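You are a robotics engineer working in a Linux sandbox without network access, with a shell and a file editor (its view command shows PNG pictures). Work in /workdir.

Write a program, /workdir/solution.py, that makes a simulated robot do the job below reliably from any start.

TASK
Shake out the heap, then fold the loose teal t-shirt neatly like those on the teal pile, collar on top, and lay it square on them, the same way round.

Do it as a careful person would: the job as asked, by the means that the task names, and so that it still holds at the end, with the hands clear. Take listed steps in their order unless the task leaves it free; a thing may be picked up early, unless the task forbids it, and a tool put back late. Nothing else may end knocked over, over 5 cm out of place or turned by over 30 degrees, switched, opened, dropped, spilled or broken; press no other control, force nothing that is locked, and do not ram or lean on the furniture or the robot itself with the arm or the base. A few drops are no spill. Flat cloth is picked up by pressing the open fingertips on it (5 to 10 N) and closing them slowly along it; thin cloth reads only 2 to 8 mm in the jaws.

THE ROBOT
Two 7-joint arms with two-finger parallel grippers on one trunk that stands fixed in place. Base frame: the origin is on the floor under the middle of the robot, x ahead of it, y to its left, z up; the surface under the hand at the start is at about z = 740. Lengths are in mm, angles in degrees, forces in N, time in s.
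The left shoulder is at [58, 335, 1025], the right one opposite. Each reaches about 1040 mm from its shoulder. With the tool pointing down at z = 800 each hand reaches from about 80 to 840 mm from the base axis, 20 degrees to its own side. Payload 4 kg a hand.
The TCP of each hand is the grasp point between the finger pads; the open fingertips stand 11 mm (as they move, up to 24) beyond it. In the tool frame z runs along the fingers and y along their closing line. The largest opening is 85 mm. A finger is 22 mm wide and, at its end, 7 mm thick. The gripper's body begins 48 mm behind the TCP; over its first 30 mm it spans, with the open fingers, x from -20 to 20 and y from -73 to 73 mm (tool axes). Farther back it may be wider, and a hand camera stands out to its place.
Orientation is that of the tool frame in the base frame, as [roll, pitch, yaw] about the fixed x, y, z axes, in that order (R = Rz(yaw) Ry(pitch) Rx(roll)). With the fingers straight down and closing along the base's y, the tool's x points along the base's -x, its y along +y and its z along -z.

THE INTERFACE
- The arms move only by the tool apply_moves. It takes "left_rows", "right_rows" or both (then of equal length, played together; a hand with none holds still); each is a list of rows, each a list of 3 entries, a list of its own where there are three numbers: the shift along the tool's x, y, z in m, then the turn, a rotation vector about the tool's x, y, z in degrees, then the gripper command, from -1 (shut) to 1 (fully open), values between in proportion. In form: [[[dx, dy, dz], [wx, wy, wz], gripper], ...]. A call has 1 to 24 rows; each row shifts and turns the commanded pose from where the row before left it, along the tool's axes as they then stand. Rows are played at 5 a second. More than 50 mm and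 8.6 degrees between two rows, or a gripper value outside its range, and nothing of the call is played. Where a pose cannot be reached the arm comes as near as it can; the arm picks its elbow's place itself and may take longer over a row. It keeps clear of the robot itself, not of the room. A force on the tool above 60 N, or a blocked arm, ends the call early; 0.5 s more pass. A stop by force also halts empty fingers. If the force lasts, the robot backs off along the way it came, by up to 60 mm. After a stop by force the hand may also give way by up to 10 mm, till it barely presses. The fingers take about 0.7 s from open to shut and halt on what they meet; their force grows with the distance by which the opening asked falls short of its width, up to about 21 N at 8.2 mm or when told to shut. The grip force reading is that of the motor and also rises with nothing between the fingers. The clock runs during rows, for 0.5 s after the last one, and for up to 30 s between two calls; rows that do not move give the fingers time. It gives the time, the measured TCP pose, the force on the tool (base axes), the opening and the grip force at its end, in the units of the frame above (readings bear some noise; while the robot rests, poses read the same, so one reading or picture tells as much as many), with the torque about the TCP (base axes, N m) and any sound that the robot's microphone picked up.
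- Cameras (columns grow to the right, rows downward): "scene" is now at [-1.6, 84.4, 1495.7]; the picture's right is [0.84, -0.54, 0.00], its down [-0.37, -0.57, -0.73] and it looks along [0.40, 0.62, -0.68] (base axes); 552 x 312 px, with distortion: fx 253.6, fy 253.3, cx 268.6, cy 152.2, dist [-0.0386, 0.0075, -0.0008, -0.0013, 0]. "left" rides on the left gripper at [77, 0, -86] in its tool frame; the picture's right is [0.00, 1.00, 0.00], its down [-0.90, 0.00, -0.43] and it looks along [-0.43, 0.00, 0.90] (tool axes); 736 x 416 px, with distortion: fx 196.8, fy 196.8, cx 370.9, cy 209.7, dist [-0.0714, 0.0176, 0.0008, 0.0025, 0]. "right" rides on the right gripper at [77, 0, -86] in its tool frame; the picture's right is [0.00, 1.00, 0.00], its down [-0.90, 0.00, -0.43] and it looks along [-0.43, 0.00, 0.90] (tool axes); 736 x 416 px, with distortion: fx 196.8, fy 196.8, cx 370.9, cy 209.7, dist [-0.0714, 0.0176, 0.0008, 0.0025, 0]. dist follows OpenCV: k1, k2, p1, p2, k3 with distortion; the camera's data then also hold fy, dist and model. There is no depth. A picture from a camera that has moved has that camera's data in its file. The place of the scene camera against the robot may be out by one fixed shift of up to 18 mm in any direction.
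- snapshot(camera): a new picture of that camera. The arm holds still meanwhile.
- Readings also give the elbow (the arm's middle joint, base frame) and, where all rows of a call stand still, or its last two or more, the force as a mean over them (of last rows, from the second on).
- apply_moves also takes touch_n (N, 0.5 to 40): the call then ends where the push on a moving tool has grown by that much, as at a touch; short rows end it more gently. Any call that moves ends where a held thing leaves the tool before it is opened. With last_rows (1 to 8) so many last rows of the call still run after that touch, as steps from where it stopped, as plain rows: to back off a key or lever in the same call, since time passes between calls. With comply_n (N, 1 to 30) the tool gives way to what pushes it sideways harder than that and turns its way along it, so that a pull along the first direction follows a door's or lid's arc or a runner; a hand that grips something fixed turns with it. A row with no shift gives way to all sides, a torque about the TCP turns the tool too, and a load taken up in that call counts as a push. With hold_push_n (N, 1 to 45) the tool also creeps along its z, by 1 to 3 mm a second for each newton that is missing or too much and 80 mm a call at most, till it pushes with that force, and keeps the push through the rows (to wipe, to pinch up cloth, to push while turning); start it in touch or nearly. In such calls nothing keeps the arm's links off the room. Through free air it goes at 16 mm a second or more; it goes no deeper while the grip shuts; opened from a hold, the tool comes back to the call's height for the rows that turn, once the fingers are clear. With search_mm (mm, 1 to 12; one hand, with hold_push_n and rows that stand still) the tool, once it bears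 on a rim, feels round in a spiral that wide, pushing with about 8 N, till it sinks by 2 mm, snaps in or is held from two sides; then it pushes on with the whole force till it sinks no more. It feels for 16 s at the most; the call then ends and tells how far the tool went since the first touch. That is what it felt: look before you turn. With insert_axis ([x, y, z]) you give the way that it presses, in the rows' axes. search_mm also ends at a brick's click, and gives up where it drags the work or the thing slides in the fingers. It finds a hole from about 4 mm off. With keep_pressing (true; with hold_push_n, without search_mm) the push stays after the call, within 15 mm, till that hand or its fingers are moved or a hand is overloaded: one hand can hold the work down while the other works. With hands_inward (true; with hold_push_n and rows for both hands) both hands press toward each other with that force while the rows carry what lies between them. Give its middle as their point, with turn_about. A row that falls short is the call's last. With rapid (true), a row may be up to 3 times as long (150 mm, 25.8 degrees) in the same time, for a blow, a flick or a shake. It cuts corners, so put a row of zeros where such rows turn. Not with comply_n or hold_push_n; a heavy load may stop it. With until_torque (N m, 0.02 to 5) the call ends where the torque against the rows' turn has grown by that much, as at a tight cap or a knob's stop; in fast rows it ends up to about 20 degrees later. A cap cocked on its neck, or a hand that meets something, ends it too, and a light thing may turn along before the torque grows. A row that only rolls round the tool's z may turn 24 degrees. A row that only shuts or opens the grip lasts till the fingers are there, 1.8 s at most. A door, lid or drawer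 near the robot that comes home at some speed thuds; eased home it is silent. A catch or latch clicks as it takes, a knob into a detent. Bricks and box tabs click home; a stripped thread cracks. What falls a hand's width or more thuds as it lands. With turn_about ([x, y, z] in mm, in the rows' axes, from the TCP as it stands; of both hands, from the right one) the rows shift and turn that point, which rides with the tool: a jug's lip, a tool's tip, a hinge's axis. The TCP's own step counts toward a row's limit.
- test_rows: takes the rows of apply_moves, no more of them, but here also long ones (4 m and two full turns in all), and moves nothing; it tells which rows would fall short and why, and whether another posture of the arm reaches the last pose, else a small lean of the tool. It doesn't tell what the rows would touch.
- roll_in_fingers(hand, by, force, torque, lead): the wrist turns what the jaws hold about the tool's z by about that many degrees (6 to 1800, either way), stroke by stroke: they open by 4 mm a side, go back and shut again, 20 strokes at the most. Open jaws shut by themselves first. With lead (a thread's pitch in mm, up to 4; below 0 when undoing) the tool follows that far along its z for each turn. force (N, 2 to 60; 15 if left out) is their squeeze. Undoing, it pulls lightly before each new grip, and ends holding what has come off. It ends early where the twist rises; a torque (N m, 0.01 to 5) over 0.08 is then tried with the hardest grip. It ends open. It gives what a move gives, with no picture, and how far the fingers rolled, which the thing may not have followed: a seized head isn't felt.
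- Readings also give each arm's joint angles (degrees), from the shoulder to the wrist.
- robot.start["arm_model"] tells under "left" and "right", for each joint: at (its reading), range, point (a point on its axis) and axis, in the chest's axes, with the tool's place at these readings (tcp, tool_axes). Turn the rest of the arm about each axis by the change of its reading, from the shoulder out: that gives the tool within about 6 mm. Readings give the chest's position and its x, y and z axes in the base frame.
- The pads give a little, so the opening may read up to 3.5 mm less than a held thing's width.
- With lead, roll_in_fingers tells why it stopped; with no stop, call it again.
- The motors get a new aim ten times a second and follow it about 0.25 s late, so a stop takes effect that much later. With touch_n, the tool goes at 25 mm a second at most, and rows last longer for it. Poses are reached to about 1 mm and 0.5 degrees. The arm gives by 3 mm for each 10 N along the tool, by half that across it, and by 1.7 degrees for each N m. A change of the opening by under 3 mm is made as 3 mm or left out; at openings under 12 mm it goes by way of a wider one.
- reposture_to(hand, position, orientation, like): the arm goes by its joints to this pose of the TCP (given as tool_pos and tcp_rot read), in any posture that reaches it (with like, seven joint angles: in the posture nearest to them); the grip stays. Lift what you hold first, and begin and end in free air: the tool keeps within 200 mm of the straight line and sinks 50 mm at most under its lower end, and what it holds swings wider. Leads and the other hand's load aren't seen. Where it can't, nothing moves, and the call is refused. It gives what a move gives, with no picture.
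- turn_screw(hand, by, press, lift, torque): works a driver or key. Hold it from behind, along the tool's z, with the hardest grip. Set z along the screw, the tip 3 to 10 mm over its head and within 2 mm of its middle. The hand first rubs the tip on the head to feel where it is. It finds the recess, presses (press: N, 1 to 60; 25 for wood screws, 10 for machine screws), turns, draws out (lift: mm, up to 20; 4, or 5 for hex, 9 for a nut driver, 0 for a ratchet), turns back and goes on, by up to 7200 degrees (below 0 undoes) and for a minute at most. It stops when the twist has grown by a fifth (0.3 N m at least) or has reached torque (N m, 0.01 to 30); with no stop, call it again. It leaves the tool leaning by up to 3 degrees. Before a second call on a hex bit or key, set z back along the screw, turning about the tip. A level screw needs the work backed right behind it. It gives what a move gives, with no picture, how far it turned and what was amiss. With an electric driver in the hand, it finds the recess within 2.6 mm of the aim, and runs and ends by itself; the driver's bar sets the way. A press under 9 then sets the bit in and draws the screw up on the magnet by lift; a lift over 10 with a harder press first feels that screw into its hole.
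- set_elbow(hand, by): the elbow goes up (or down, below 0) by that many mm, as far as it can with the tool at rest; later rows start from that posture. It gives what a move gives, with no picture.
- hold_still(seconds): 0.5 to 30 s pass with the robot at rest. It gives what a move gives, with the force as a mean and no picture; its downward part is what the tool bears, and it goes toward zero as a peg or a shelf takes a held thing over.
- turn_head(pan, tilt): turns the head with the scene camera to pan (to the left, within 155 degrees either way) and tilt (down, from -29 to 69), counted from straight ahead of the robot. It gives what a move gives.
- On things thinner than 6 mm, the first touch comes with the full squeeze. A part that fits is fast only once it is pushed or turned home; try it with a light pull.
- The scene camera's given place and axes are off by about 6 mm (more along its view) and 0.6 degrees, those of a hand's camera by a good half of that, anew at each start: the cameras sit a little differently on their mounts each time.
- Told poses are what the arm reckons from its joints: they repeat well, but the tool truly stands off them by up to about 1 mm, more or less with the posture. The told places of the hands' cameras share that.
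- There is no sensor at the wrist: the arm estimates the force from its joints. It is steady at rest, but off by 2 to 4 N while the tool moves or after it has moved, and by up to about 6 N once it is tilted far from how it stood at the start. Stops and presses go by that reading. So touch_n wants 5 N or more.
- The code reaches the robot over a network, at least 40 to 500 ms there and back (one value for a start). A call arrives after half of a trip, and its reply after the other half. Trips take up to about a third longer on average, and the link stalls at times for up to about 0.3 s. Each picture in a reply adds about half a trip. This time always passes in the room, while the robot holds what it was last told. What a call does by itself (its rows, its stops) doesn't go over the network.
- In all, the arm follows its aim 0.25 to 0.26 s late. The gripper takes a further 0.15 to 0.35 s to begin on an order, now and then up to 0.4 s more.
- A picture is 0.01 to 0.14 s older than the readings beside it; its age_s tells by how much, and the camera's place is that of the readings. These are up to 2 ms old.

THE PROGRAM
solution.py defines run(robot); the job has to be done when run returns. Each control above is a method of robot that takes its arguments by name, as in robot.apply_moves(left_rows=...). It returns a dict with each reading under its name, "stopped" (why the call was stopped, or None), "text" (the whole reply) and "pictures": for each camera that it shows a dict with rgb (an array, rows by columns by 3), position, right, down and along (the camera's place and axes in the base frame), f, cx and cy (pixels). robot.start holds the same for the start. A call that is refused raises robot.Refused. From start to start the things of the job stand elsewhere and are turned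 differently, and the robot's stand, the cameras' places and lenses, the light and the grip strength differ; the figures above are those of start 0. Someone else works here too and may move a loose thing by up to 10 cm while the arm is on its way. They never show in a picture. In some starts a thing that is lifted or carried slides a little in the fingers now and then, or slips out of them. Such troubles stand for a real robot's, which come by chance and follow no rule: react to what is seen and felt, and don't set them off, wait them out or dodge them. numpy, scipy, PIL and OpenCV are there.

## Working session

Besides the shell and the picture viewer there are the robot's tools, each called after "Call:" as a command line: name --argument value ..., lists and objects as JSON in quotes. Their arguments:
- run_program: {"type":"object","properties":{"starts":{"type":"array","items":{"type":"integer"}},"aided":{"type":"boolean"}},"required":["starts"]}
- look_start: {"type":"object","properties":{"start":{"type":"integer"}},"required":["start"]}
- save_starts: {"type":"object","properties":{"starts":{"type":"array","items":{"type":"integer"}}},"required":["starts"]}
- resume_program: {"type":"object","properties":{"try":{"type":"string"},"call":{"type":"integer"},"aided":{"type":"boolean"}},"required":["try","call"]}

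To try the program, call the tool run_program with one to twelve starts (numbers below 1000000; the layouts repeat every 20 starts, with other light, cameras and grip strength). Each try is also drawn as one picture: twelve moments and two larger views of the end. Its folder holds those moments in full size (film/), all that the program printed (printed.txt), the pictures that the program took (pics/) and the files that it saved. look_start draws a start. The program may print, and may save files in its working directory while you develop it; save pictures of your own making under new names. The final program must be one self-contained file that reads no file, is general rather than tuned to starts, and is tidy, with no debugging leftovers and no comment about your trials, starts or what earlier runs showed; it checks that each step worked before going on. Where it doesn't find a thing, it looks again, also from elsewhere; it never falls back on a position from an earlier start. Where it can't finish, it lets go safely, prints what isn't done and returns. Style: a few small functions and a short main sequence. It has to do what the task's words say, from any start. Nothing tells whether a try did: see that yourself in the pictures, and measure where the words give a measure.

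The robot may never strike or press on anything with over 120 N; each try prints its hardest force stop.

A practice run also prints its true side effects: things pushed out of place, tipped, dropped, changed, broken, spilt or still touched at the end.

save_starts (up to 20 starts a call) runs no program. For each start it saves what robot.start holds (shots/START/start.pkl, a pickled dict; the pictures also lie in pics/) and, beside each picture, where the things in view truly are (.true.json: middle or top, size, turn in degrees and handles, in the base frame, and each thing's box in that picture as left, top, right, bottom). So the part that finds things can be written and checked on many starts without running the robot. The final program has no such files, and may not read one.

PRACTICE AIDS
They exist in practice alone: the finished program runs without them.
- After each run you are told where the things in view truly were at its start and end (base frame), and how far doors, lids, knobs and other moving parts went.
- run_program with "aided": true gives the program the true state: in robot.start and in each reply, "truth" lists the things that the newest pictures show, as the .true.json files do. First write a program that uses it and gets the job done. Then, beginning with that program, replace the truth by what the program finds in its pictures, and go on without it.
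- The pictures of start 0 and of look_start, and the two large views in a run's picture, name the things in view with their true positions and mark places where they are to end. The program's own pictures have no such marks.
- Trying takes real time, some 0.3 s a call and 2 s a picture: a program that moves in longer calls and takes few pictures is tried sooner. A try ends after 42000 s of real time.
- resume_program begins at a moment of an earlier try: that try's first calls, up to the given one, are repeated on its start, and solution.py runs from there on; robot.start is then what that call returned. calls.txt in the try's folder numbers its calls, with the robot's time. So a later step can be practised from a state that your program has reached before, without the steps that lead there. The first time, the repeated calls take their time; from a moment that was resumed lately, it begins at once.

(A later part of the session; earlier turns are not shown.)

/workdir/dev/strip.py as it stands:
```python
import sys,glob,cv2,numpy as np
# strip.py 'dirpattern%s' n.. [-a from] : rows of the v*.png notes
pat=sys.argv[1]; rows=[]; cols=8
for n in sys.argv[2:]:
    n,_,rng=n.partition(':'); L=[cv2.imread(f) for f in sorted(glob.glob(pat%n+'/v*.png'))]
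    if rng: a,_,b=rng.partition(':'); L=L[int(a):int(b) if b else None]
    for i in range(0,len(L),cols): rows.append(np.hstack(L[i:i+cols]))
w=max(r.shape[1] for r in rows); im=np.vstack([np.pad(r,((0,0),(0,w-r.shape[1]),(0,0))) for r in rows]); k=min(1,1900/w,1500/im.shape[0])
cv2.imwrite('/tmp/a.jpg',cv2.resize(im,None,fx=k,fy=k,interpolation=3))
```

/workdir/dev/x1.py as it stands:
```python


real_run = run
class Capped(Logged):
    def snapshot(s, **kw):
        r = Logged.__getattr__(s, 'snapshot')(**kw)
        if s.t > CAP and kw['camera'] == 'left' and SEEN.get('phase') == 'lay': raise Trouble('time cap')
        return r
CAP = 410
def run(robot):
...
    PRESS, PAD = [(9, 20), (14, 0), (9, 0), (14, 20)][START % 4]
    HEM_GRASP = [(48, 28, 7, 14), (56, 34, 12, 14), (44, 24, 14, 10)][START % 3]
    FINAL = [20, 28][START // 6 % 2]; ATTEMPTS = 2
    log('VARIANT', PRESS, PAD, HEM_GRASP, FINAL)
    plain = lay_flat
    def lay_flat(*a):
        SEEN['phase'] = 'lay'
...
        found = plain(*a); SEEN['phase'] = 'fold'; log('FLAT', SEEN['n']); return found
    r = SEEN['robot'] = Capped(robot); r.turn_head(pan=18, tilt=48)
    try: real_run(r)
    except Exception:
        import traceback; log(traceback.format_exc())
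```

```bash
cd /workdir/dev; wc -l main.py x1.py; cat main.py
```

```text
  849 main.py
   25 x1.py
  874 total
"""Shakes out a t-shirt, folds it and lays it on the pile of folded ones."""
import cv2
import numpy as np
from numpy.linalg import norm
from scipy.interpolate import CubicHermiteSpline
from scipy.spatial.transform import Rotation

HANDS = ('left', 'right')
SHOULDER = {'left': np.array([58., 335., 1025.]), 'right': np.array([58., -335., 1025.])}
UPPER_ARM, FOREARM, HAND = 421, 314, 325       # HAND: from the wrist to the fingertips
ELBOW_WAY = np.array([-.08, .22, 1])           # the elbows stand up and a little to the left
ROOM = np.array([88] * 9 + [78, 66, 57, 52])   # wanted round the points of an arm's skeleton
DOWN = Rotation.from_euler('xyz', [180, 0, 180], degrees=True)
TABLE = 740.5
MIDDLE = 192                                   # y of the work spot, which both hands reach
REACH = np.array([-60, 485])                   # least and greatest y at which both can stroke the table
PARTING = 208                                  # y between the folded shirt and the pile drawn up beside it
CELL, CORNER = 2.5, np.array([200., -180.])    # grid of the top views


def mirrored(half):
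    return np.array(half + [(x, -y) for x, y in half[::-1]], float)


# Outlines of the shirt: x runs from the hem to the collar, y across.
SHIRT = mirrored([(0, 174), (288, 174), (280, 215), (358, 268), (432, 145), (472, 55), (460, 25)])
BODY = mirrored([(0, 125), (30, 156), (288, 160), (348, 235), (428, 135), (468, 55), (458, 25)])
STRIP = mirrored([(0, 100), (450, 104), (472, 55), (460, 25)])
PACKET = mirrored([(-120, 60), (-114, 93), (-20, 104), (90, 103), (104, 85), (113, 55)])
LENGTH, WIDTH, PILE_HEIGHT = 236, 208, 41
COLLAR = 464                                   # mean x of the collar end
NIP = 26                                       # how much of an edge a pinch gathers


class Trouble(Exception):
    """A step cannot be done."""


def unit(vector):
    return vector / np.maximum(norm(vector, axis=-1, keepdims=True), 1e-9)


def heading(vector):
    return np.degrees(np.arctan2(vector[1], vector[0]))


def turned(points, angle):
    c, s = np.cos(np.radians(angle)), np.sin(np.radians(angle))
    return np.asarray(points, float) @ np.array([[c, s], [-s, c]])


def placed(points, pose):
    return turned(points, pose[2]) + pose[:2]


def local(points, pose):
    return turned(points - pose[:2], -pose[2])


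# ---------------------------------------------------------------- arms

def finger_length(opening):
    """How far the fingertips stand beyond the TCP."""
    return np.sqrt(57.15 ** 2 - (opening / 2 - 5) ** 2) - 33.15


def pointing(leans):
    """The way the fingers point. A lean is a level vector, as long as the tilt in degrees."""
    tilt = np.radians(norm(leans, axis=1, keepdims=True))
    return np.hstack([np.radians(leans) * np.sinc(tilt / np.pi), -np.cos(tilt)])


def level(angles):
    return np.stack([np.cos(np.radians(angles)), np.sin(np.radians(angles))], axis=-1)


def strain(hand, tip, leans):
    """How awkward it is for an arm to reach a point with each of some leans."""
    wrists = tip - HAND * pointing(leans) - SHOULDER[hand]
    cramped = 340 + max(wrists[:, 2].max(), 0) / 4 - norm(wrists[:, :2], axis=1)
    return (np.radians(norm(leans, axis=1)) ** 2 + (np.maximum(norm(wrists, axis=1) - 665, 0) / 45) ** 2
            + (np.maximum(cramped, 0) / 130) ** 2)


def easy_lean(hand, tip):
    leans = np.arange(-35, 66, .25)[:, None] * unit(tip[:2] - SHOULDER[hand][:2])
    return leans[np.argmin(strain(hand, tip[:3], leans))]


def skeleton(hand, tip, yaws, leans):
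    """Points along an arm with its elbow up, and its camera, for each yaw and lean."""
    wrist, palm = tip - HAND * pointing(leans), tip - 110 * pointing(leans)
    out, far = unit(wrist - SHOULDER[hand]), norm(wrist - SHOULDER[hand], axis=1, keepdims=True)
    along = np.minimum((far ** 2 + UPPER_ARM ** 2 - FOREARM ** 2) / (2 * far), UPPER_ARM)
    up = unit(ELBOW_WAY - out * (out @ ELBOW_WAY)[:, None])
    elbow = SHOULDER[hand] + along * out + np.sqrt(UPPER_ARM ** 2 - along ** 2) * up
    camera = palm - np.pad(77 * level(yaws), ((0, 0), (0, 1)))
    return np.stack([*np.linspace(SHOULDER[hand], elbow, 5), *np.linspace(elbow, wrist, 5)[1:],
                     *np.linspace(wrist, palm, 4)[1:], camera], axis=1)


def postures(choices):
    """Of each hand's (tip, yaws, leans, costs) the yaw and lean that keep the arms apart, and the cost."""
    bones = {hand: skeleton(hand, *choice[:3]) for hand, choice in choices.items()}
    costs = {hand: strain(hand, tip, leans) + cost for hand, (tip, _, leans, cost) in choices.items()}
    picks, crowding = {hand: np.argmin(cost) for hand, cost in costs.items()}, 0
    for softness in (160, 70, 40) if len(choices) == 2 else ():
        for hand, other in (HANDS, HANDS[::-1]):
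            gaps = norm(bones[hand][:, :, None] - bones[other][picks[other]], axis=3) - ROOM - ROOM[:, None]
            crowded = (np.minimum(gaps.min((1, 2)), 0) / softness) ** 2
            picks[hand] = np.argmin(costs[hand] + crowded)
            crowding = crowded[picks[hand]]
        if crowding == 0:
            break
    return ({hand: (choices[hand][1][i], choices[hand][2][i]) for hand, i in picks.items()},
            crowding + sum(costs[hand][i] for hand, i in picks.items()))


def spot(hand, xy, height, yaw=-180, opening=0, lean=None):
    """A waypoint: fingertip place, yaw, opening, and lean beyond the easy one."""
    tip = np.array([*xy, TABLE + height])
    bearing = heading(tip - SHOULDER[hand])
    extra = (0, 0) if lean is None else lean - easy_lean(hand, tip)
    return np.array([*tip, np.clip(yaw, bearing - 340, bearing - 20), opening, *extra])


def shifted(way, xy=(0, 0), up=0, opening=None):
    way = way + [*xy, up, 0, 0, 0, 0]
    way[4] = way[4] if opening is None else opening
    return way


def clear_of(hand, way):
    """A waypoint above another one, and off to the hand's own side."""
    return shifted(way, (0, 70 if hand == 'left' else -70), 125)


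def tool_pose(hand, way):
    lean = easy_lean(hand, way) + way[5:]
    turn = (Rotation.from_rotvec([lean[1], -lean[0], 0], degrees=True)
            * Rotation.from_euler('z', way[3], degrees=True) * DOWN)
    return way[:3] - turn.apply([0, 0, finger_length(way[4])]), turn


class Arms:
    """Plays waypoints on both arms and keeps track of the commanded poses."""

    def __init__(self, robot):
        self.robot, self.state = robot, robot.start
        self.aim = {hand: self.measured(hand, -160, 85) for hand in HANDS}

    def measured(self, hand, near_yaw, opening):
        turn = Rotation.from_euler('xyz', self.state[hand + '_tcp_rot'], degrees=True)
        axis = turn.apply([0, 0, 1.])
        lean = unit(axis[:2]) * np.degrees(np.arccos(np.clip(-axis[2], -1, 1)))
        upright = Rotation.from_rotvec([-lean[1], lean[0], 0], degrees=True) * turn * DOWN.inv()
        yaw = (upright.as_rotvec(degrees=True)[2] - near_yaw + 180) % 360 - 180 + near_yaw
        tip = self.state[hand + '_tool_pos'] + axis * finger_length(opening)
        return np.array([*tip, yaw, opening, *(lean - easy_lean(hand, tip))])

    def holding(self, hands=HANDS):
        return all(self.state[hand + '_grip_width'] > 0.8 for hand in hands)

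    def push(self, hand):
        return self.state[hand + '_wrist_force'][2]

    def tips(self):
        """Where the left and the right fingertips are: x, y and height."""
        return np.array([self.aim[hand][:3] - (0, 0, TABLE) for hand in HANDS])

    def raise_elbows(self):
        """Brings elbows that have drifted to one side back over their arms."""
        for hand in HANDS * 2:
            aside = turned(self.state[hand + '_elbow'][:2] - SHOULDER[hand][:2], -heading(self.aim[hand][:3] - SHOULDER[hand]))
            if abs(aside[1]) > 55:
                self.state = self.robot.set_elbow(hand=hand, by=100)

    def rows(self, hand, start, end, count):
        ways = np.linspace(start, end, count + 1)
        poses = [tool_pose(hand, way) for way in ways]
        return [[(turn.inv().apply(there - here) / 1000).round(6).tolist(),
                 (turn.inv() * next_turn).as_rotvec(degrees=True).round(4).tolist(),
                 float(np.clip(way[4] / 42.5 - 1, -1, 1))]
                for (here, turn), (there, next_turn), way in zip(poses, poses[1:], ways[1:])]

    def plan(self, ways, step, grip_step):
        """The rows that lead through the waypoints, with the aims after each."""
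        at, plan = self.aim, []
        limits = np.array([step / 1000, 12 if step > 49 else 8.4])
        for ends in zip(*ways.values()):
            ends = dict(zip(ways, ends))
            count, need = 0, max(1, *(abs(ends[h][4] - at[h][4]) / grip_step for h in ways))
            while need > count:
                count = int(np.ceil(need))
                rows = {h: self.rows(h, at[h], ends[h], count) for h in ways}
                need = count * max((norm(row[:2], axis=1) / limits).max() for h in ways for row in rows[h])
            plan += [{h: (rows[h][i], at[h] + (ends[h] - at[h]) * (i + 1) / count) for h in ways}
                     for i in range(count)]
            at = ends
        return plan

    def move(self, ways, step=80, grip_step=85, **options):
        """Moves hands together through their waypoints; tells whether nothing stopped them."""
        if step > 49:
            options['rapid'] = True
        plan = self.plan(ways, step, grip_step)
        while plan:
            part, plan = plan[:24], plan[24:]
            self.state = self.robot.apply_moves(**{h + '_rows': [p[h][0] for p in part] for h in ways}, **options)
            for hand in ways:
                aim = part[-1][hand][1]
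                now = self.measured(hand, aim[3], aim[4])
                resting = aim[2] < TABLE + 25 and norm(now[:4] - aim[:4]) < 9
                self.aim[hand] = aim if resting and not self.state['stopped'] else now
            if self.state['stopped']:
                return False
        return True

    def reach(self, ways, **options):
        """As move, but tries once more after a stop; tells whether the hands got there."""
        if not self.move(ways, **options):
            self.move({hand: way[-1:] for hand, way in ways.items()}, **options)
        return all(norm(self.aim[hand][:3] - way[-1][:3]) < 12 for hand, way in ways.items())


# ---------------------------------------------------------------- seeing

def top_view(picture, height):
    """The picture as seen from straight above, on a level plane; rows run along y."""
    x, y = np.meshgrid(np.arange(350) * CELL + CORNER[0], np.arange(560) * CELL + CORNER[1])
    rays = np.dstack([x, y, np.full(x.shape, TABLE + height)]) - picture['position']
    depth = np.maximum(rays @ picture['along'], 1)
    u, v = rays @ picture['right'] / depth, rays @ picture['down'] / depth
    k1, k2, p1, p2, k3 = picture['dist']
    r2 = u * u + v * v
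    gain = 1 + r2 * (k1 + r2 * (k2 + r2 * k3))
    cols = (u * gain + 2 * p1 * u * v + p2 * (r2 + 2 * u * u)) * picture['f'] + picture['cx']
    rows = (v * gain + 2 * p2 * u * v + p1 * (r2 + 2 * v * v)) * picture['fy'] + picture['cy']
    return cv2.remap(picture['rgb'], np.float32(cols), np.float32(rows), cv2.INTER_LINEAR)


def disc(radius):
    size = 2 * round(radius / CELL) + 1
    return cv2.getStructuringElement(cv2.MORPH_ELLIPSE, (size, size))


def outlines(mask):
    return cv2.findContours(mask, cv2.RETR_EXTERNAL, cv2.CHAIN_APPROX_NONE)[0]


class Patch:
    """One piece of teal cloth in a top view: its rim, its inside and its print, as points."""

    def __init__(self, contour, printed):
        mask = cv2.drawContours(np.zeros(printed.shape, np.uint8), [contour], 0, 1, -1)
        self.rim = max(outlines(mask), key=len)[:, 0] * CELL + CORNER
        self.inside = np.argwhere(mask)[:, ::-1] * CELL + CORNER
        self.print = np.argwhere(cv2.erode(mask, disc(8)) & printed)[:, ::-1] * CELL + CORNER
        self.centre = self.inside.mean(0)
        self.area = len(self.inside) * CELL ** 2
        self.face_up = len(self.print) * CELL ** 2 > 700

    def corner(self, near, outward):
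        """The point of the rim around a place that juts out farthest in a direction."""
        away = norm(self.rim - near, axis=1)
        jut = self.rim @ unit(outward) - 0.25 * away
        return self.rim[np.argmax(np.where(away < max(60, away.min() + 15), jut, -np.inf))]

    def inward(self, point):
        return unit(self.inside[norm(self.inside - point, axis=1) < 45].mean(0) - point)

    def sides(self, pose, x):
        """The least and the greatest y of the rim around an x, in the frame of a pose."""
        rim = local(self.rim, pose)
        away = np.abs(rim[:, 0] - x)
        return np.percentile(rim[away < away.min() + 15, 1], [15, 85])

    def ends(self, pose, way, places):
        """The x of the hem end (way -1) or the collar end (1) at some y, in the frame of a pose."""
        rim = local(self.rim, pose)
        return np.array([rim[np.argmax(way * rim[:, 0] - 10 * np.maximum(np.abs(rim[:, 1] - y) - 5, 0)), 0]
                         for y in places])


def patches(picture, height=3, folded=False, least=-np.inf, most=np.inf):
    """The teal things between two y. The print of a folded shirt runs to its edge, so its hull is taken."""
    view = top_view(picture, height).astype(np.float32)
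    grey = np.median(view[view.min(2) > 30], axis=0)
    red, green, blue = cv2.split(cv2.GaussianBlur(view * (grey.mean() / grey), (0, 0), 0.8))
    cyan = (green + blue) / 2
    teal = cv2.morphologyEx(np.uint8(cyan - red > 0.26 * cyan + 4), cv2.MORPH_OPEN, disc(3))
    if not teal.any():
        return []
    printed = (teal == 0) & (red > 1.7 * np.median(red[teal > 0]))
    y = np.arange(len(teal)) * CELL + CORNER[1]
    teal[(y < least) | (y > most)] = 0
    found = [c for c in outlines(cv2.morphologyEx(teal, cv2.MORPH_CLOSE, disc(8))) if cv2.contourArea(c) * CELL ** 2 > 9000]
    return [Patch(cv2.convexHull(c) if folded else c, printed) for c in found]


def distance_map(outline):
    """Distance from an outline, above zero outside of it, on a grid of 2 mm round the origin."""
    mask = cv2.fillPoly(np.zeros((800, 800), np.uint8), [np.int32(np.round(outline / 2 + 400))], 1)
    return 2 * (cv2.distanceTransform(1 - mask, cv2.DIST_L2, 5) - cv2.distanceTransform(mask, cv2.DIST_L2, 5))


def read_map(grid, points):
    index = np.clip(np.int32(points / 2 + 400.5), 0, 799)
    return grid[index[..., 1], index[..., 0]]


def fit(patch, outline, guess=None):
    """The pose (x, y, angle) at which an outline follows most of a patch's rim, and that share."""
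    gaps = distance_map(outline)
    middle = np.argwhere(gaps < 0)[:, ::-1].mean(0) * 2 - 800
    rim = patch.rim[::max(1, len(patch.rim) // 150)]
    centre, angle = (patch.centre, 0) if guess is None else (placed(middle, guess), guess[2])
    for step, turns in ((16, np.arange(0, 360, 5) if guess is None else np.arange(-15, 16, 5)),
< truncated lines 323-547 >
...t_hold(patch, pose, shrink, taken):
    """Of a shirt that lies fairly open: the hold that brings it nearest to face down, collar to the left."""
    holds = []
    for side in (1, -1):
        face = side * (-1 if patch.face_up else 1)
        for name, marks, detour, how in (
                ('side %d' % face, [('sleeve', side), ('side', side)], 50 * (face < 0), (358, 40, 9)),
                ('top', [('shoulder', side), ('shoulder', -side)], 90 + 30 * (face > 0), (400, 0, 0)),
                ('hem', [('hem', side), ('hem', -side)], 90 + 30 * (face > 0), (325, 0, 0))):
            edges, off = find_marks(patch, pose, marks, shrink)
            holds.append((off + detour + awkward(edges) + 45 * taken[-3:].count(name), name, edges, how))
    return min(holds, key=lambda hold: hold[0])[1:]


def next_corners(patch, taken):
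    """The corners to lift a crumpled shirt by, so that it opens further: none, one or two."""
    apart = norm(patch.rim[:, None] - patch.rim, axis=2)
    ends = patch.rim[list(np.unravel_index(np.argmax(apart), apart.shape))]
    depth = np.abs((patch.rim - ends[0]) @ turned(unit(ends[1] - ends[0]), 90))
    if apart.max() < 380 and taken[-1:] != ['heap']:
        return 'heap', []
    if depth.max() > 180 and apart.max() > 470 and taken[-2:] != ['corner'] * 2:
        far = patch.rim[np.argmax(depth)]
        return 'corner', [far, min(ends, key=lambda end: abs(norm(end - far) - 370))]
    if taken[-1:] == ['tip'] and apart.max() > 480:
        return 'ends', list(ends)
    return 'tip', [max(ends, key=sum)]


def open_up(arms, patch, taken):
    """Lifts, shakes and lays the shirt once, by the hold that opens it most; gives the hold's name."""
    pose, score, shrink = max(((*fit(patch, SHIRT * (k, 1)), k) for k in (1, .9, .8)), key=lambda found: found[1])
    if patch.area > 125000 or (score > .45 and patch.area > 100000):
        name, edges, how = best_hold(patch, pose, shrink, taken)
        note('hold %s' % name, corners=[edge[0] for edge in edges], score=score, shrink=shrink, cost=awkward(edges))
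        spread(arms, edges, *how)
        return name
    name, corners = next_corners(patch, taken)
    edges = [(corner, patch.inward(corner)) for corner in corners]
    note('hold %s' % name, corners=corners, score=score)
    if len(edges) == 2:
        spread(arms, min(edges, edges[::-1], key=awkward), 372, depth=34)
    elif pinch(arms, edges, [-170], depth=34) if edges else pick_heap(arms, patch.centre):
        trail(arms)
    return name


def smooth(arms, patch, pose, to_collar):
    """Draws the shirt along by its shoulders or its hem, which unrolls the other end and pulls out pleats."""
    starts, room = {}, {}
    for way, places, limit in ((-1, (-135, 135), REACH[0]), (1, (-115, 115), REACH[1])):
        starts[way] = np.c_[patch.ends(pose, way, places) - 25 * way, places]
        room[way] = np.min(way * (limit - placed(starts[way], pose)[:, 1]))
    way = 1 if room[1] > 55 and (to_collar or room[-1] < 35) else -1
    ends = starts[way] * (1, 1.06) + (way * np.clip(room[way], 0, 110), 0)
    note('hold smooth', corners=[*placed(starts[way], pose), *placed(ends, pose)], way=way, press=PRESS, pad=PAD)
    stroke(arms, placed(starts[way], pose), placed(ends, pose))


def lay_flat(arms, pile):
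    """Works the shirt until it lies flat and face down, collar to the left; gives its patch and pose."""
    taken = []
    while len(taken) < LAYS:
        patch = find_shirt(arms, pile)
        pose, score = fit(patch, SHIRT)
        out, short = misfit(patch, SHIRT, pose)[0], misfit(patch, BODY, pose)[1]
        yoke = misfit(patch, BODY[BODY[:, 0] > 300], pose)[1]
        note('lay', patch, pose, SHIRT, score=score, out=out, short=short, yoke=yoke, area=patch.area, up=patch.face_up)
        ready = not patch.face_up and abs(pose[2] - 90) < 22 and patch.area > 140000
        if ready and max(out - 5, short) < min(11 + 2.5 * sum(name[:4] in ('side', 'smoo') for name in taken), 32):
            return patch, pose
        if ready and short < 85 and taken[-3:] != ['smooth'] * 3:
            smooth(arms, patch, pose, yoke < short - 3 or yoke < 25)
            taken.append('smooth')
        else:
            taken.append(open_up(arms, patch, taken))
    raise Trouble('the shirt would not lie flat')


# ---------------------------------------------------------------- folding

def arc(starts, goals, rise):
    """The steps of two tips that carry a flap over and set it down."""
    path = []
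    for angle in np.linspace(0, np.pi, 9)[1:]:
        tips = starts + (goals - starts) * (1 - np.cos(angle)) / 2
        height = rise * norm(goals - starts, axis=1) / 2 * np.sin(angle) ** (1.5 if angle > 1.6 else 1)
        path.append(np.c_[tips[:, :2], np.maximum(height, goals[:, 2] + 12 * (angle < 3))])
    return path


def fold_side(arms, patch, pose, side):
    """Folds a side with its sleeve onto the back."""
    edges = find_marks(patch, pose, [('sleeve', side), ('side', side)])[0]
    if pinch(arms, edges, (-120, -120)):
        held = local(arms.tips()[:, :2], pose)
        hem = np.clip(204 - side * held[1, 1], 40, 62)
        goals = laid_out(np.c_[held[:, 0], side * np.array([15, hem])], pose, (19 + 3 * side, 15))
        carry(arms, arc(arms.tips(), goals, .8), step=45)
        let_go(arms, HANDS, turned((0, -side), pose[2]))


def fold_sides(arms, patch, pose, pile):
    """Folds both sides in; gives the strip's patch and pose, or None if it is not straight."""
    for side in (-1, 1):
        for _ in range(2):
            fold_side(arms, patch, pose, side)
            patch = find_shirt(arms, pile, 5)
            note('side', patch, pose, SHIRT, z=5)
            if max(side * local(patch.rim, pose)[:, 1]) < 190:
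                break
    hem, chest = (placed((x, patch.sides(pose, x).mean()), pose) for x in (60, 380))
    pose = np.array([*hem, heading(chest - hem)])
    pose[:2] = placed((collar_end(patch, pose) - COLLAR, 0), pose)
    out, width = misfit(patch, STRIP, pose)[0], np.ptp(patch.sides(pose, 380))
    note('strip', patch, pose, STRIP, z=5, out=out, width=width, hemwidth=np.ptp(patch.sides(pose, 60)), hem=patch.ends(pose, -1, (-50, 0, 50)).mean())
    return (patch, pose) if out < 28 + SLACK and abs(width - WIDTH) < 24 + SLACK else None


def collar_end(patch, pose):
    return np.median(patch.ends(pose, 1, range(-60, 61, 10)))


def end_edges(pose, way, x, places):
    """The (edge, inward) at an x and some y on the hem end (way -1) or the collar end (1)."""
    return [(placed((x, y), pose), turned((-way, 0), pose[2])) for y in places]


def follow_collar(arms, pose, near_side):
    """The pose of the strip as the right camera shows its collar end, while the hands hold its hem."""
    for patch in patches(arms.robot.snapshot(camera='right')['pictures']['right'], 6):
        shift = np.array([collar_end(patch, pose) - COLLAR, patch.sides(pose, 400)[1] - near_side])
        note('collar', patch, pose, STRIP, z=6, along=shift[0], across=shift[1], width=np.ptp(patch.sides(pose, 400)))
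        if norm(shift) < 60:
            return np.array([*placed(shift, pose), pose[2]])
    return pose


def fold_half(arms, patch, pose):
    """Draws the strip by its hem into reach of both hands and folds the hem up to the collar.

    Gives the pose of the folded shirt, or None."""
    places, near_side = patch.sides(pose, 35) + (15, -15), patch.sides(pose, 400)[1]
    edges = end_edges(pose, -1, patch.ends(pose, -1, places).mean(), places)
    if not any(pinch(arms, edges, (-180, -180), *HEM_GRASP) for _ in range(2)):
        return None
    held = local(arms.tips()[:, :2], pose)
    drag = (placed((COLLAR, 0), pose)[1] - (PARTING - 38)) / np.sin(np.radians(pose[2]))
    pose = np.array([*placed((-drag, 0), pose), pose[2]])
    carry(arms, [laid_out(held - (22, 0), pose, 25)], step=30)
    starts, goals = arms.tips(), np.c_[[HEM_GOAL] * 2, places - places.mean()]
    carry(arms, arc(starts, laid_out(goals, pose, 22), .9)[:4], step=45)
    pose = follow_collar(arms, pose, near_side)
    done = carry(arms, arc(starts, laid_out(goals, pose, 22), .9)[4:], step=45)
    let_go(arms, HANDS, turned((1, 0), pose[2]))
    return np.array([*placed((352, 0), pose), pose[2]]) if done else None


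def find_packet(arms, near):
    """The patch and pose of the folded shirt, or None if it is not square."""
    patch = look_closely(arms, near, 12, most=PARTING)
    if patch is None:
        return None
    pose = fit(patch, PACKET, np.array([*patch.centre, near[2]]))[0]
    length, width = np.ptp(local(patch.rim, pose), axis=0)
    note('packet', patch, pose, PACKET, z=12, out=misfit(patch, PACKET, pose)[0], length=length, width=width)
    return (patch, pose) if misfit(patch, PACKET, pose)[0] < 30 + SLACK and abs(length - LENGTH - 8) < 28 + SLACK and abs(width - WIDTH) < 26 + SLACK else None


# ---------------------------------------------------------------- stacking

def slide_pile(arms, pose, goal):
    """Pushes the pile sideways with the open left hand, on a smooth curve from one pose to another."""
    side = np.sign(local(pose[:2], goal)[1])
    span = norm(goal[:2] - pose[:2])
    ends = [turned((0, -side * span), end[2]) for end in (pose, goal)]
    curve = CubicHermiteSpline([0, 1], [pose[:2], goal[:2]], ends)

    def behind(part, gap=0):
        ahead = unit(curve(part, 1))
        angle = (heading(ahead) + side * 90 + 180) % 360 - 180
        point = curve(part) - ahead * (WIDTH / 2 + 11 + gap)
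        leans = np.arange(0 if side > 0 else 6, 45)[:, None] * turned((0, 1), angle)
        lean = leans[np.argmin(strain('left', np.array([*point, TABLE]), leans))]
        return spot('left', point, resting(lean) + 3, angle - 90, 85, lean)

    first, last = behind(0, 40), behind(1, 35)
    arms.reach({'left': [shifted(first, up=140), shifted(first, up=48)]})
    if arms.move({'left': [first]}, step=30, touch_n=14):
        arms.reach({'left': [behind(0, 10)] + [behind(part) for part in np.linspace(0, 1, int(span / 22) + 2)]}, step=30)
        arms.reach({'left': [last]}, step=49)
    arms.reach({'left': [shifted(arms.aim['left'], up=140)]}, step=49)


def move_pile(arms, pose, goal, height):
    """Slides the pile, which stands so high, to a goal; gives its pose there, or None if it cannot be made out."""
    for _ in range(3):
        slide_pile(arms, pose, goal)
        pose = find_pile(arms, goal, PARTING, height)
        if pose is None or abs(pose[1] - goal[1]) < 35:
            return pose
    raise Trouble('the pile would not slide')


def work_pose(home):
    """Where the pile is to stand while the shirt is laid on it, in reach of both hands."""
    run = home[1] - (PARTING + 147)
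    straight = home[0] + run * np.tan(np.radians(home[2]))
    wanted = np.degrees(np.arctan2(np.clip(straight, 465, 510) - home[0], run))
    bearing = home[2] + np.clip(wanted - home[2], -run / 22, run / 22)
    return np.array([home[0] + run * np.tan(np.radians(bearing)), home[1] - run, 2 * bearing - home[2]])


def put_on_pile(arms, patch, pose, pile):
    """Lifts the folded shirt by its open end and lays it on the pile, fold first and turned over."""
    places = (-72, 72)
    if not pinch(arms, end_edges(pose, 1, patch.ends(pose, 1, places).mean(), places), (-180, -180), 64, 44, 8, 14):
        return False
    peek('left', 'right')
    held, fold = local(arms.tips()[:, :2], pose), local(patch.rim, pose)[:, 0].min()
    hang, span = held[:, 0].mean() - fold, norm(held[0] - held[1])
    carry(arms, [laid_out(held - (hang * (1 - np.cos(a)), 0), pose, 25 + hang * np.sin(a))
                 for a in np.radians([20, 45, 70, 90])], step=45)
    top = PILE_HEIGHT + hang + 25
    here = np.array([*placed((fold, 0), pose), pose[2] - 180, top, span])
    there = np.array([*placed((-LENGTH / 2 - 45, 0), pile), pile[2], top, span])
    carry(arms, [bar(*step) for step in np.linspace(here, there, 5)], step=45)
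    steps = ((-42, hang - 20), (hang * .32, hang * .8), (hang * .76, hang * .47), (hang - 14, 45), (hang + 6, FINAL))
    carry(arms, [bar(*placed((x - LENGTH / 2, 0), pile), pile[2], PILE_HEIGHT + height, span) for x, height in steps], step=32)
    peek('scene')
    let_go(arms, HANDS, turned((1, 0), pile[2]))
    return True


def lies_neatly(arms, pile):
    """Whether the shirt lies on the pile with its edges on the pile's and its print in the middle."""
    patch = look_closely(arms, pile, PILE_HEIGHT + 14)
    if patch is None or not patch.face_up:
        return False
    marks = local(patch.print, pile)
    marks = marks[marks[:, 0] > -80]
    note('laid', patch, pile, PACKET, z=55, out=misfit(patch, PACKET, pile)[0], area=len(marks) * CELL ** 2,
         top=np.percentile(marks[:, 0], 97), middle=marks[:, 1].mean())
    return (misfit(patch, PACKET, pile)[0] < 25 and len(marks) * CELL ** 2 > 1200
            and abs(np.percentile(marks[:, 0], 97) - PRINT_TOP) < 28 and abs(marks[:, 1].mean() - 4) < 22)


def stack(arms, packet, home):
    """Draws the pile up, lays the folded shirt on it and slides it back; tells whether the shirt lies well."""
    goal = work_pose(home)
    pile, neat = move_pile(arms, home, goal, PILE_HEIGHT - 8), False
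    for _ in range(0 if pile is None else 2):
        found = find_packet(arms, packet)
        if found and put_on_pile(arms, *found, pile):
            neat = lies_neatly(arms, pile)
            break
    back = move_pile(arms, goal if pile is None else pile, home, PILE_HEIGHT + 14)
    if back is not None and (norm(back[:2] - home[:2]) > 45 or abs(back[2] - home[2]) > 25):
        raise Trouble('the pile is not back in its place')
    return neat and back is not None


# ---------------------------------------------------------------- the job

def locate_pile(arms, near=None):
    pose = find_pile(arms, near)
    if pose is None:
        raise Trouble('the pile is not to be seen')
    return pose


def fold_and_stack(arms):
    """Does the job; after a step that has gone wrong the shirt is shaken out afresh."""
    pile = locate_pile(arms)
    for left in reversed(range(ATTEMPTS)):
        strip = fold_sides(arms, *lay_flat(arms, pile), pile)
        packet = fold_half(arms, *strip) if strip else None
        if packet is None or not find_packet(arms, packet):
            continue
        pile = locate_pile(arms, pile)
        if stack(arms, packet, pile):
            return
        if left and pick_heap(arms, pile[:2], PILE_HEIGHT + 4):
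            trail(arms)
    raise Trouble('the shirt does not lie neatly on the pile')


def run(robot):
    arms = Arms(robot)
    try:
        fold_and_stack(arms)
        print('The shirt lies folded on the pile.')
    except (Trouble, robot.Refused) as trouble:
        let_go(arms)
        print('Not done:', trouble)


SLACK, HEM_GOAL = 20, 414
LAYS, ATTEMPTS, PRESS, PAD, HEM_GRASP, FINAL, PRINT_TOP = 22, 3, 11, 20, (48, 28, 7, 14), 24, -12


def peek(*cameras):
    pass


def note(*things, **named):
    pass
```

```bash
cd /workdir; cat dev/x1.py; cat dev/b.sh dev/r.sh; ls dev
```

```text
real_run = run
class Capped(Logged):
    def snapshot(s, **kw):
        r = Logged.__getattr__(s, 'snapshot')(**kw)
        if s.t > CAP and kw['camera'] == 'left' and SEEN.get('phase') == 'lay': raise Trouble('time cap')
        return r
CAP = 410
def run(robot):
    global PRESS, PAD, HEM_GRASP, FINAL, ATTEMPTS, lay_flat, HEM_GOAL
    if os.environ.get('LAYERS'): HEM_GOAL = 426
    PRESS, PAD = [(9, 20), (14, 0), (9, 0), (14, 20)][START % 4]
    HEM_GRASP = [(48, 28, 7, 14), (56, 34, 12, 14), (44, 24, 14, 10)][START % 3]
    FINAL = [20, 28][START // 6 % 2]; ATTEMPTS = 2
    log('VARIANT', PRESS, PAD, HEM_GRASP, FINAL)
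    plain = lay_flat
    def lay_flat(*a):
        SEEN['phase'] = 'lay'
        if r.t > 280: raise Trouble('no time for another attempt')
        found = plain(*a); SEEN['phase'] = 'fold'; log('FLAT', SEEN['n']); return found
    r = SEEN['robot'] = Capped(robot); r.turn_head(pan=18, tilt=48)
    try: real_run(r)
    except Exception:
        import traceback; log(traceback.format_exc())
cd /workdir/dev; cat main.py hook.py ${1:-x1.py} > /tmp/p.py
# r.sh N.. : local runs, two at a time
cd /workdir/dev; for n in "$@"; do rm -rf /tmp/sim/start$n; done
printf '%s\n' "$@" | xargs -P 2 -I{} sh -c 'python sim.py /tmp/p.py {} > /tmp/o{}.txt 2>&1'
for n in "$@"; do tail -n ${T:-6} /tmp/o$n.txt | cut -c1-130; done; python strip.py /tmp/sim/start%s "$@"
ac.py
b.sh
cat.sh
cloth.py
db.py
dv.py
e1.py
e2.py
ev.py
ev2.py
exp1.py
exp2.py
exp3.py
exp4.py
exp5.py
fake.py
fin.py
geo.py
hook.py
hp.py
jit.py
kin.py
ln.py
lv.py
main.py
main_r010.py
main_r012.py
main_r013.py
main_v0.py
ov.py
ov0.jpg
ov1.jpg
ov2.jpg
ov3.jpg
par.log
pv.py
r.sh
rel.py
rel2.py
rig.py
sf.py
sim.py
strip.py
t.jpg
t1.py
t2.py
t3.py
t4.py
t5.py
t6.py
tl.py
tv.py
two.sh
x1.py
x1_r010.py
x1_r012.py
x1_r013.py
x2.py
x3.py
```

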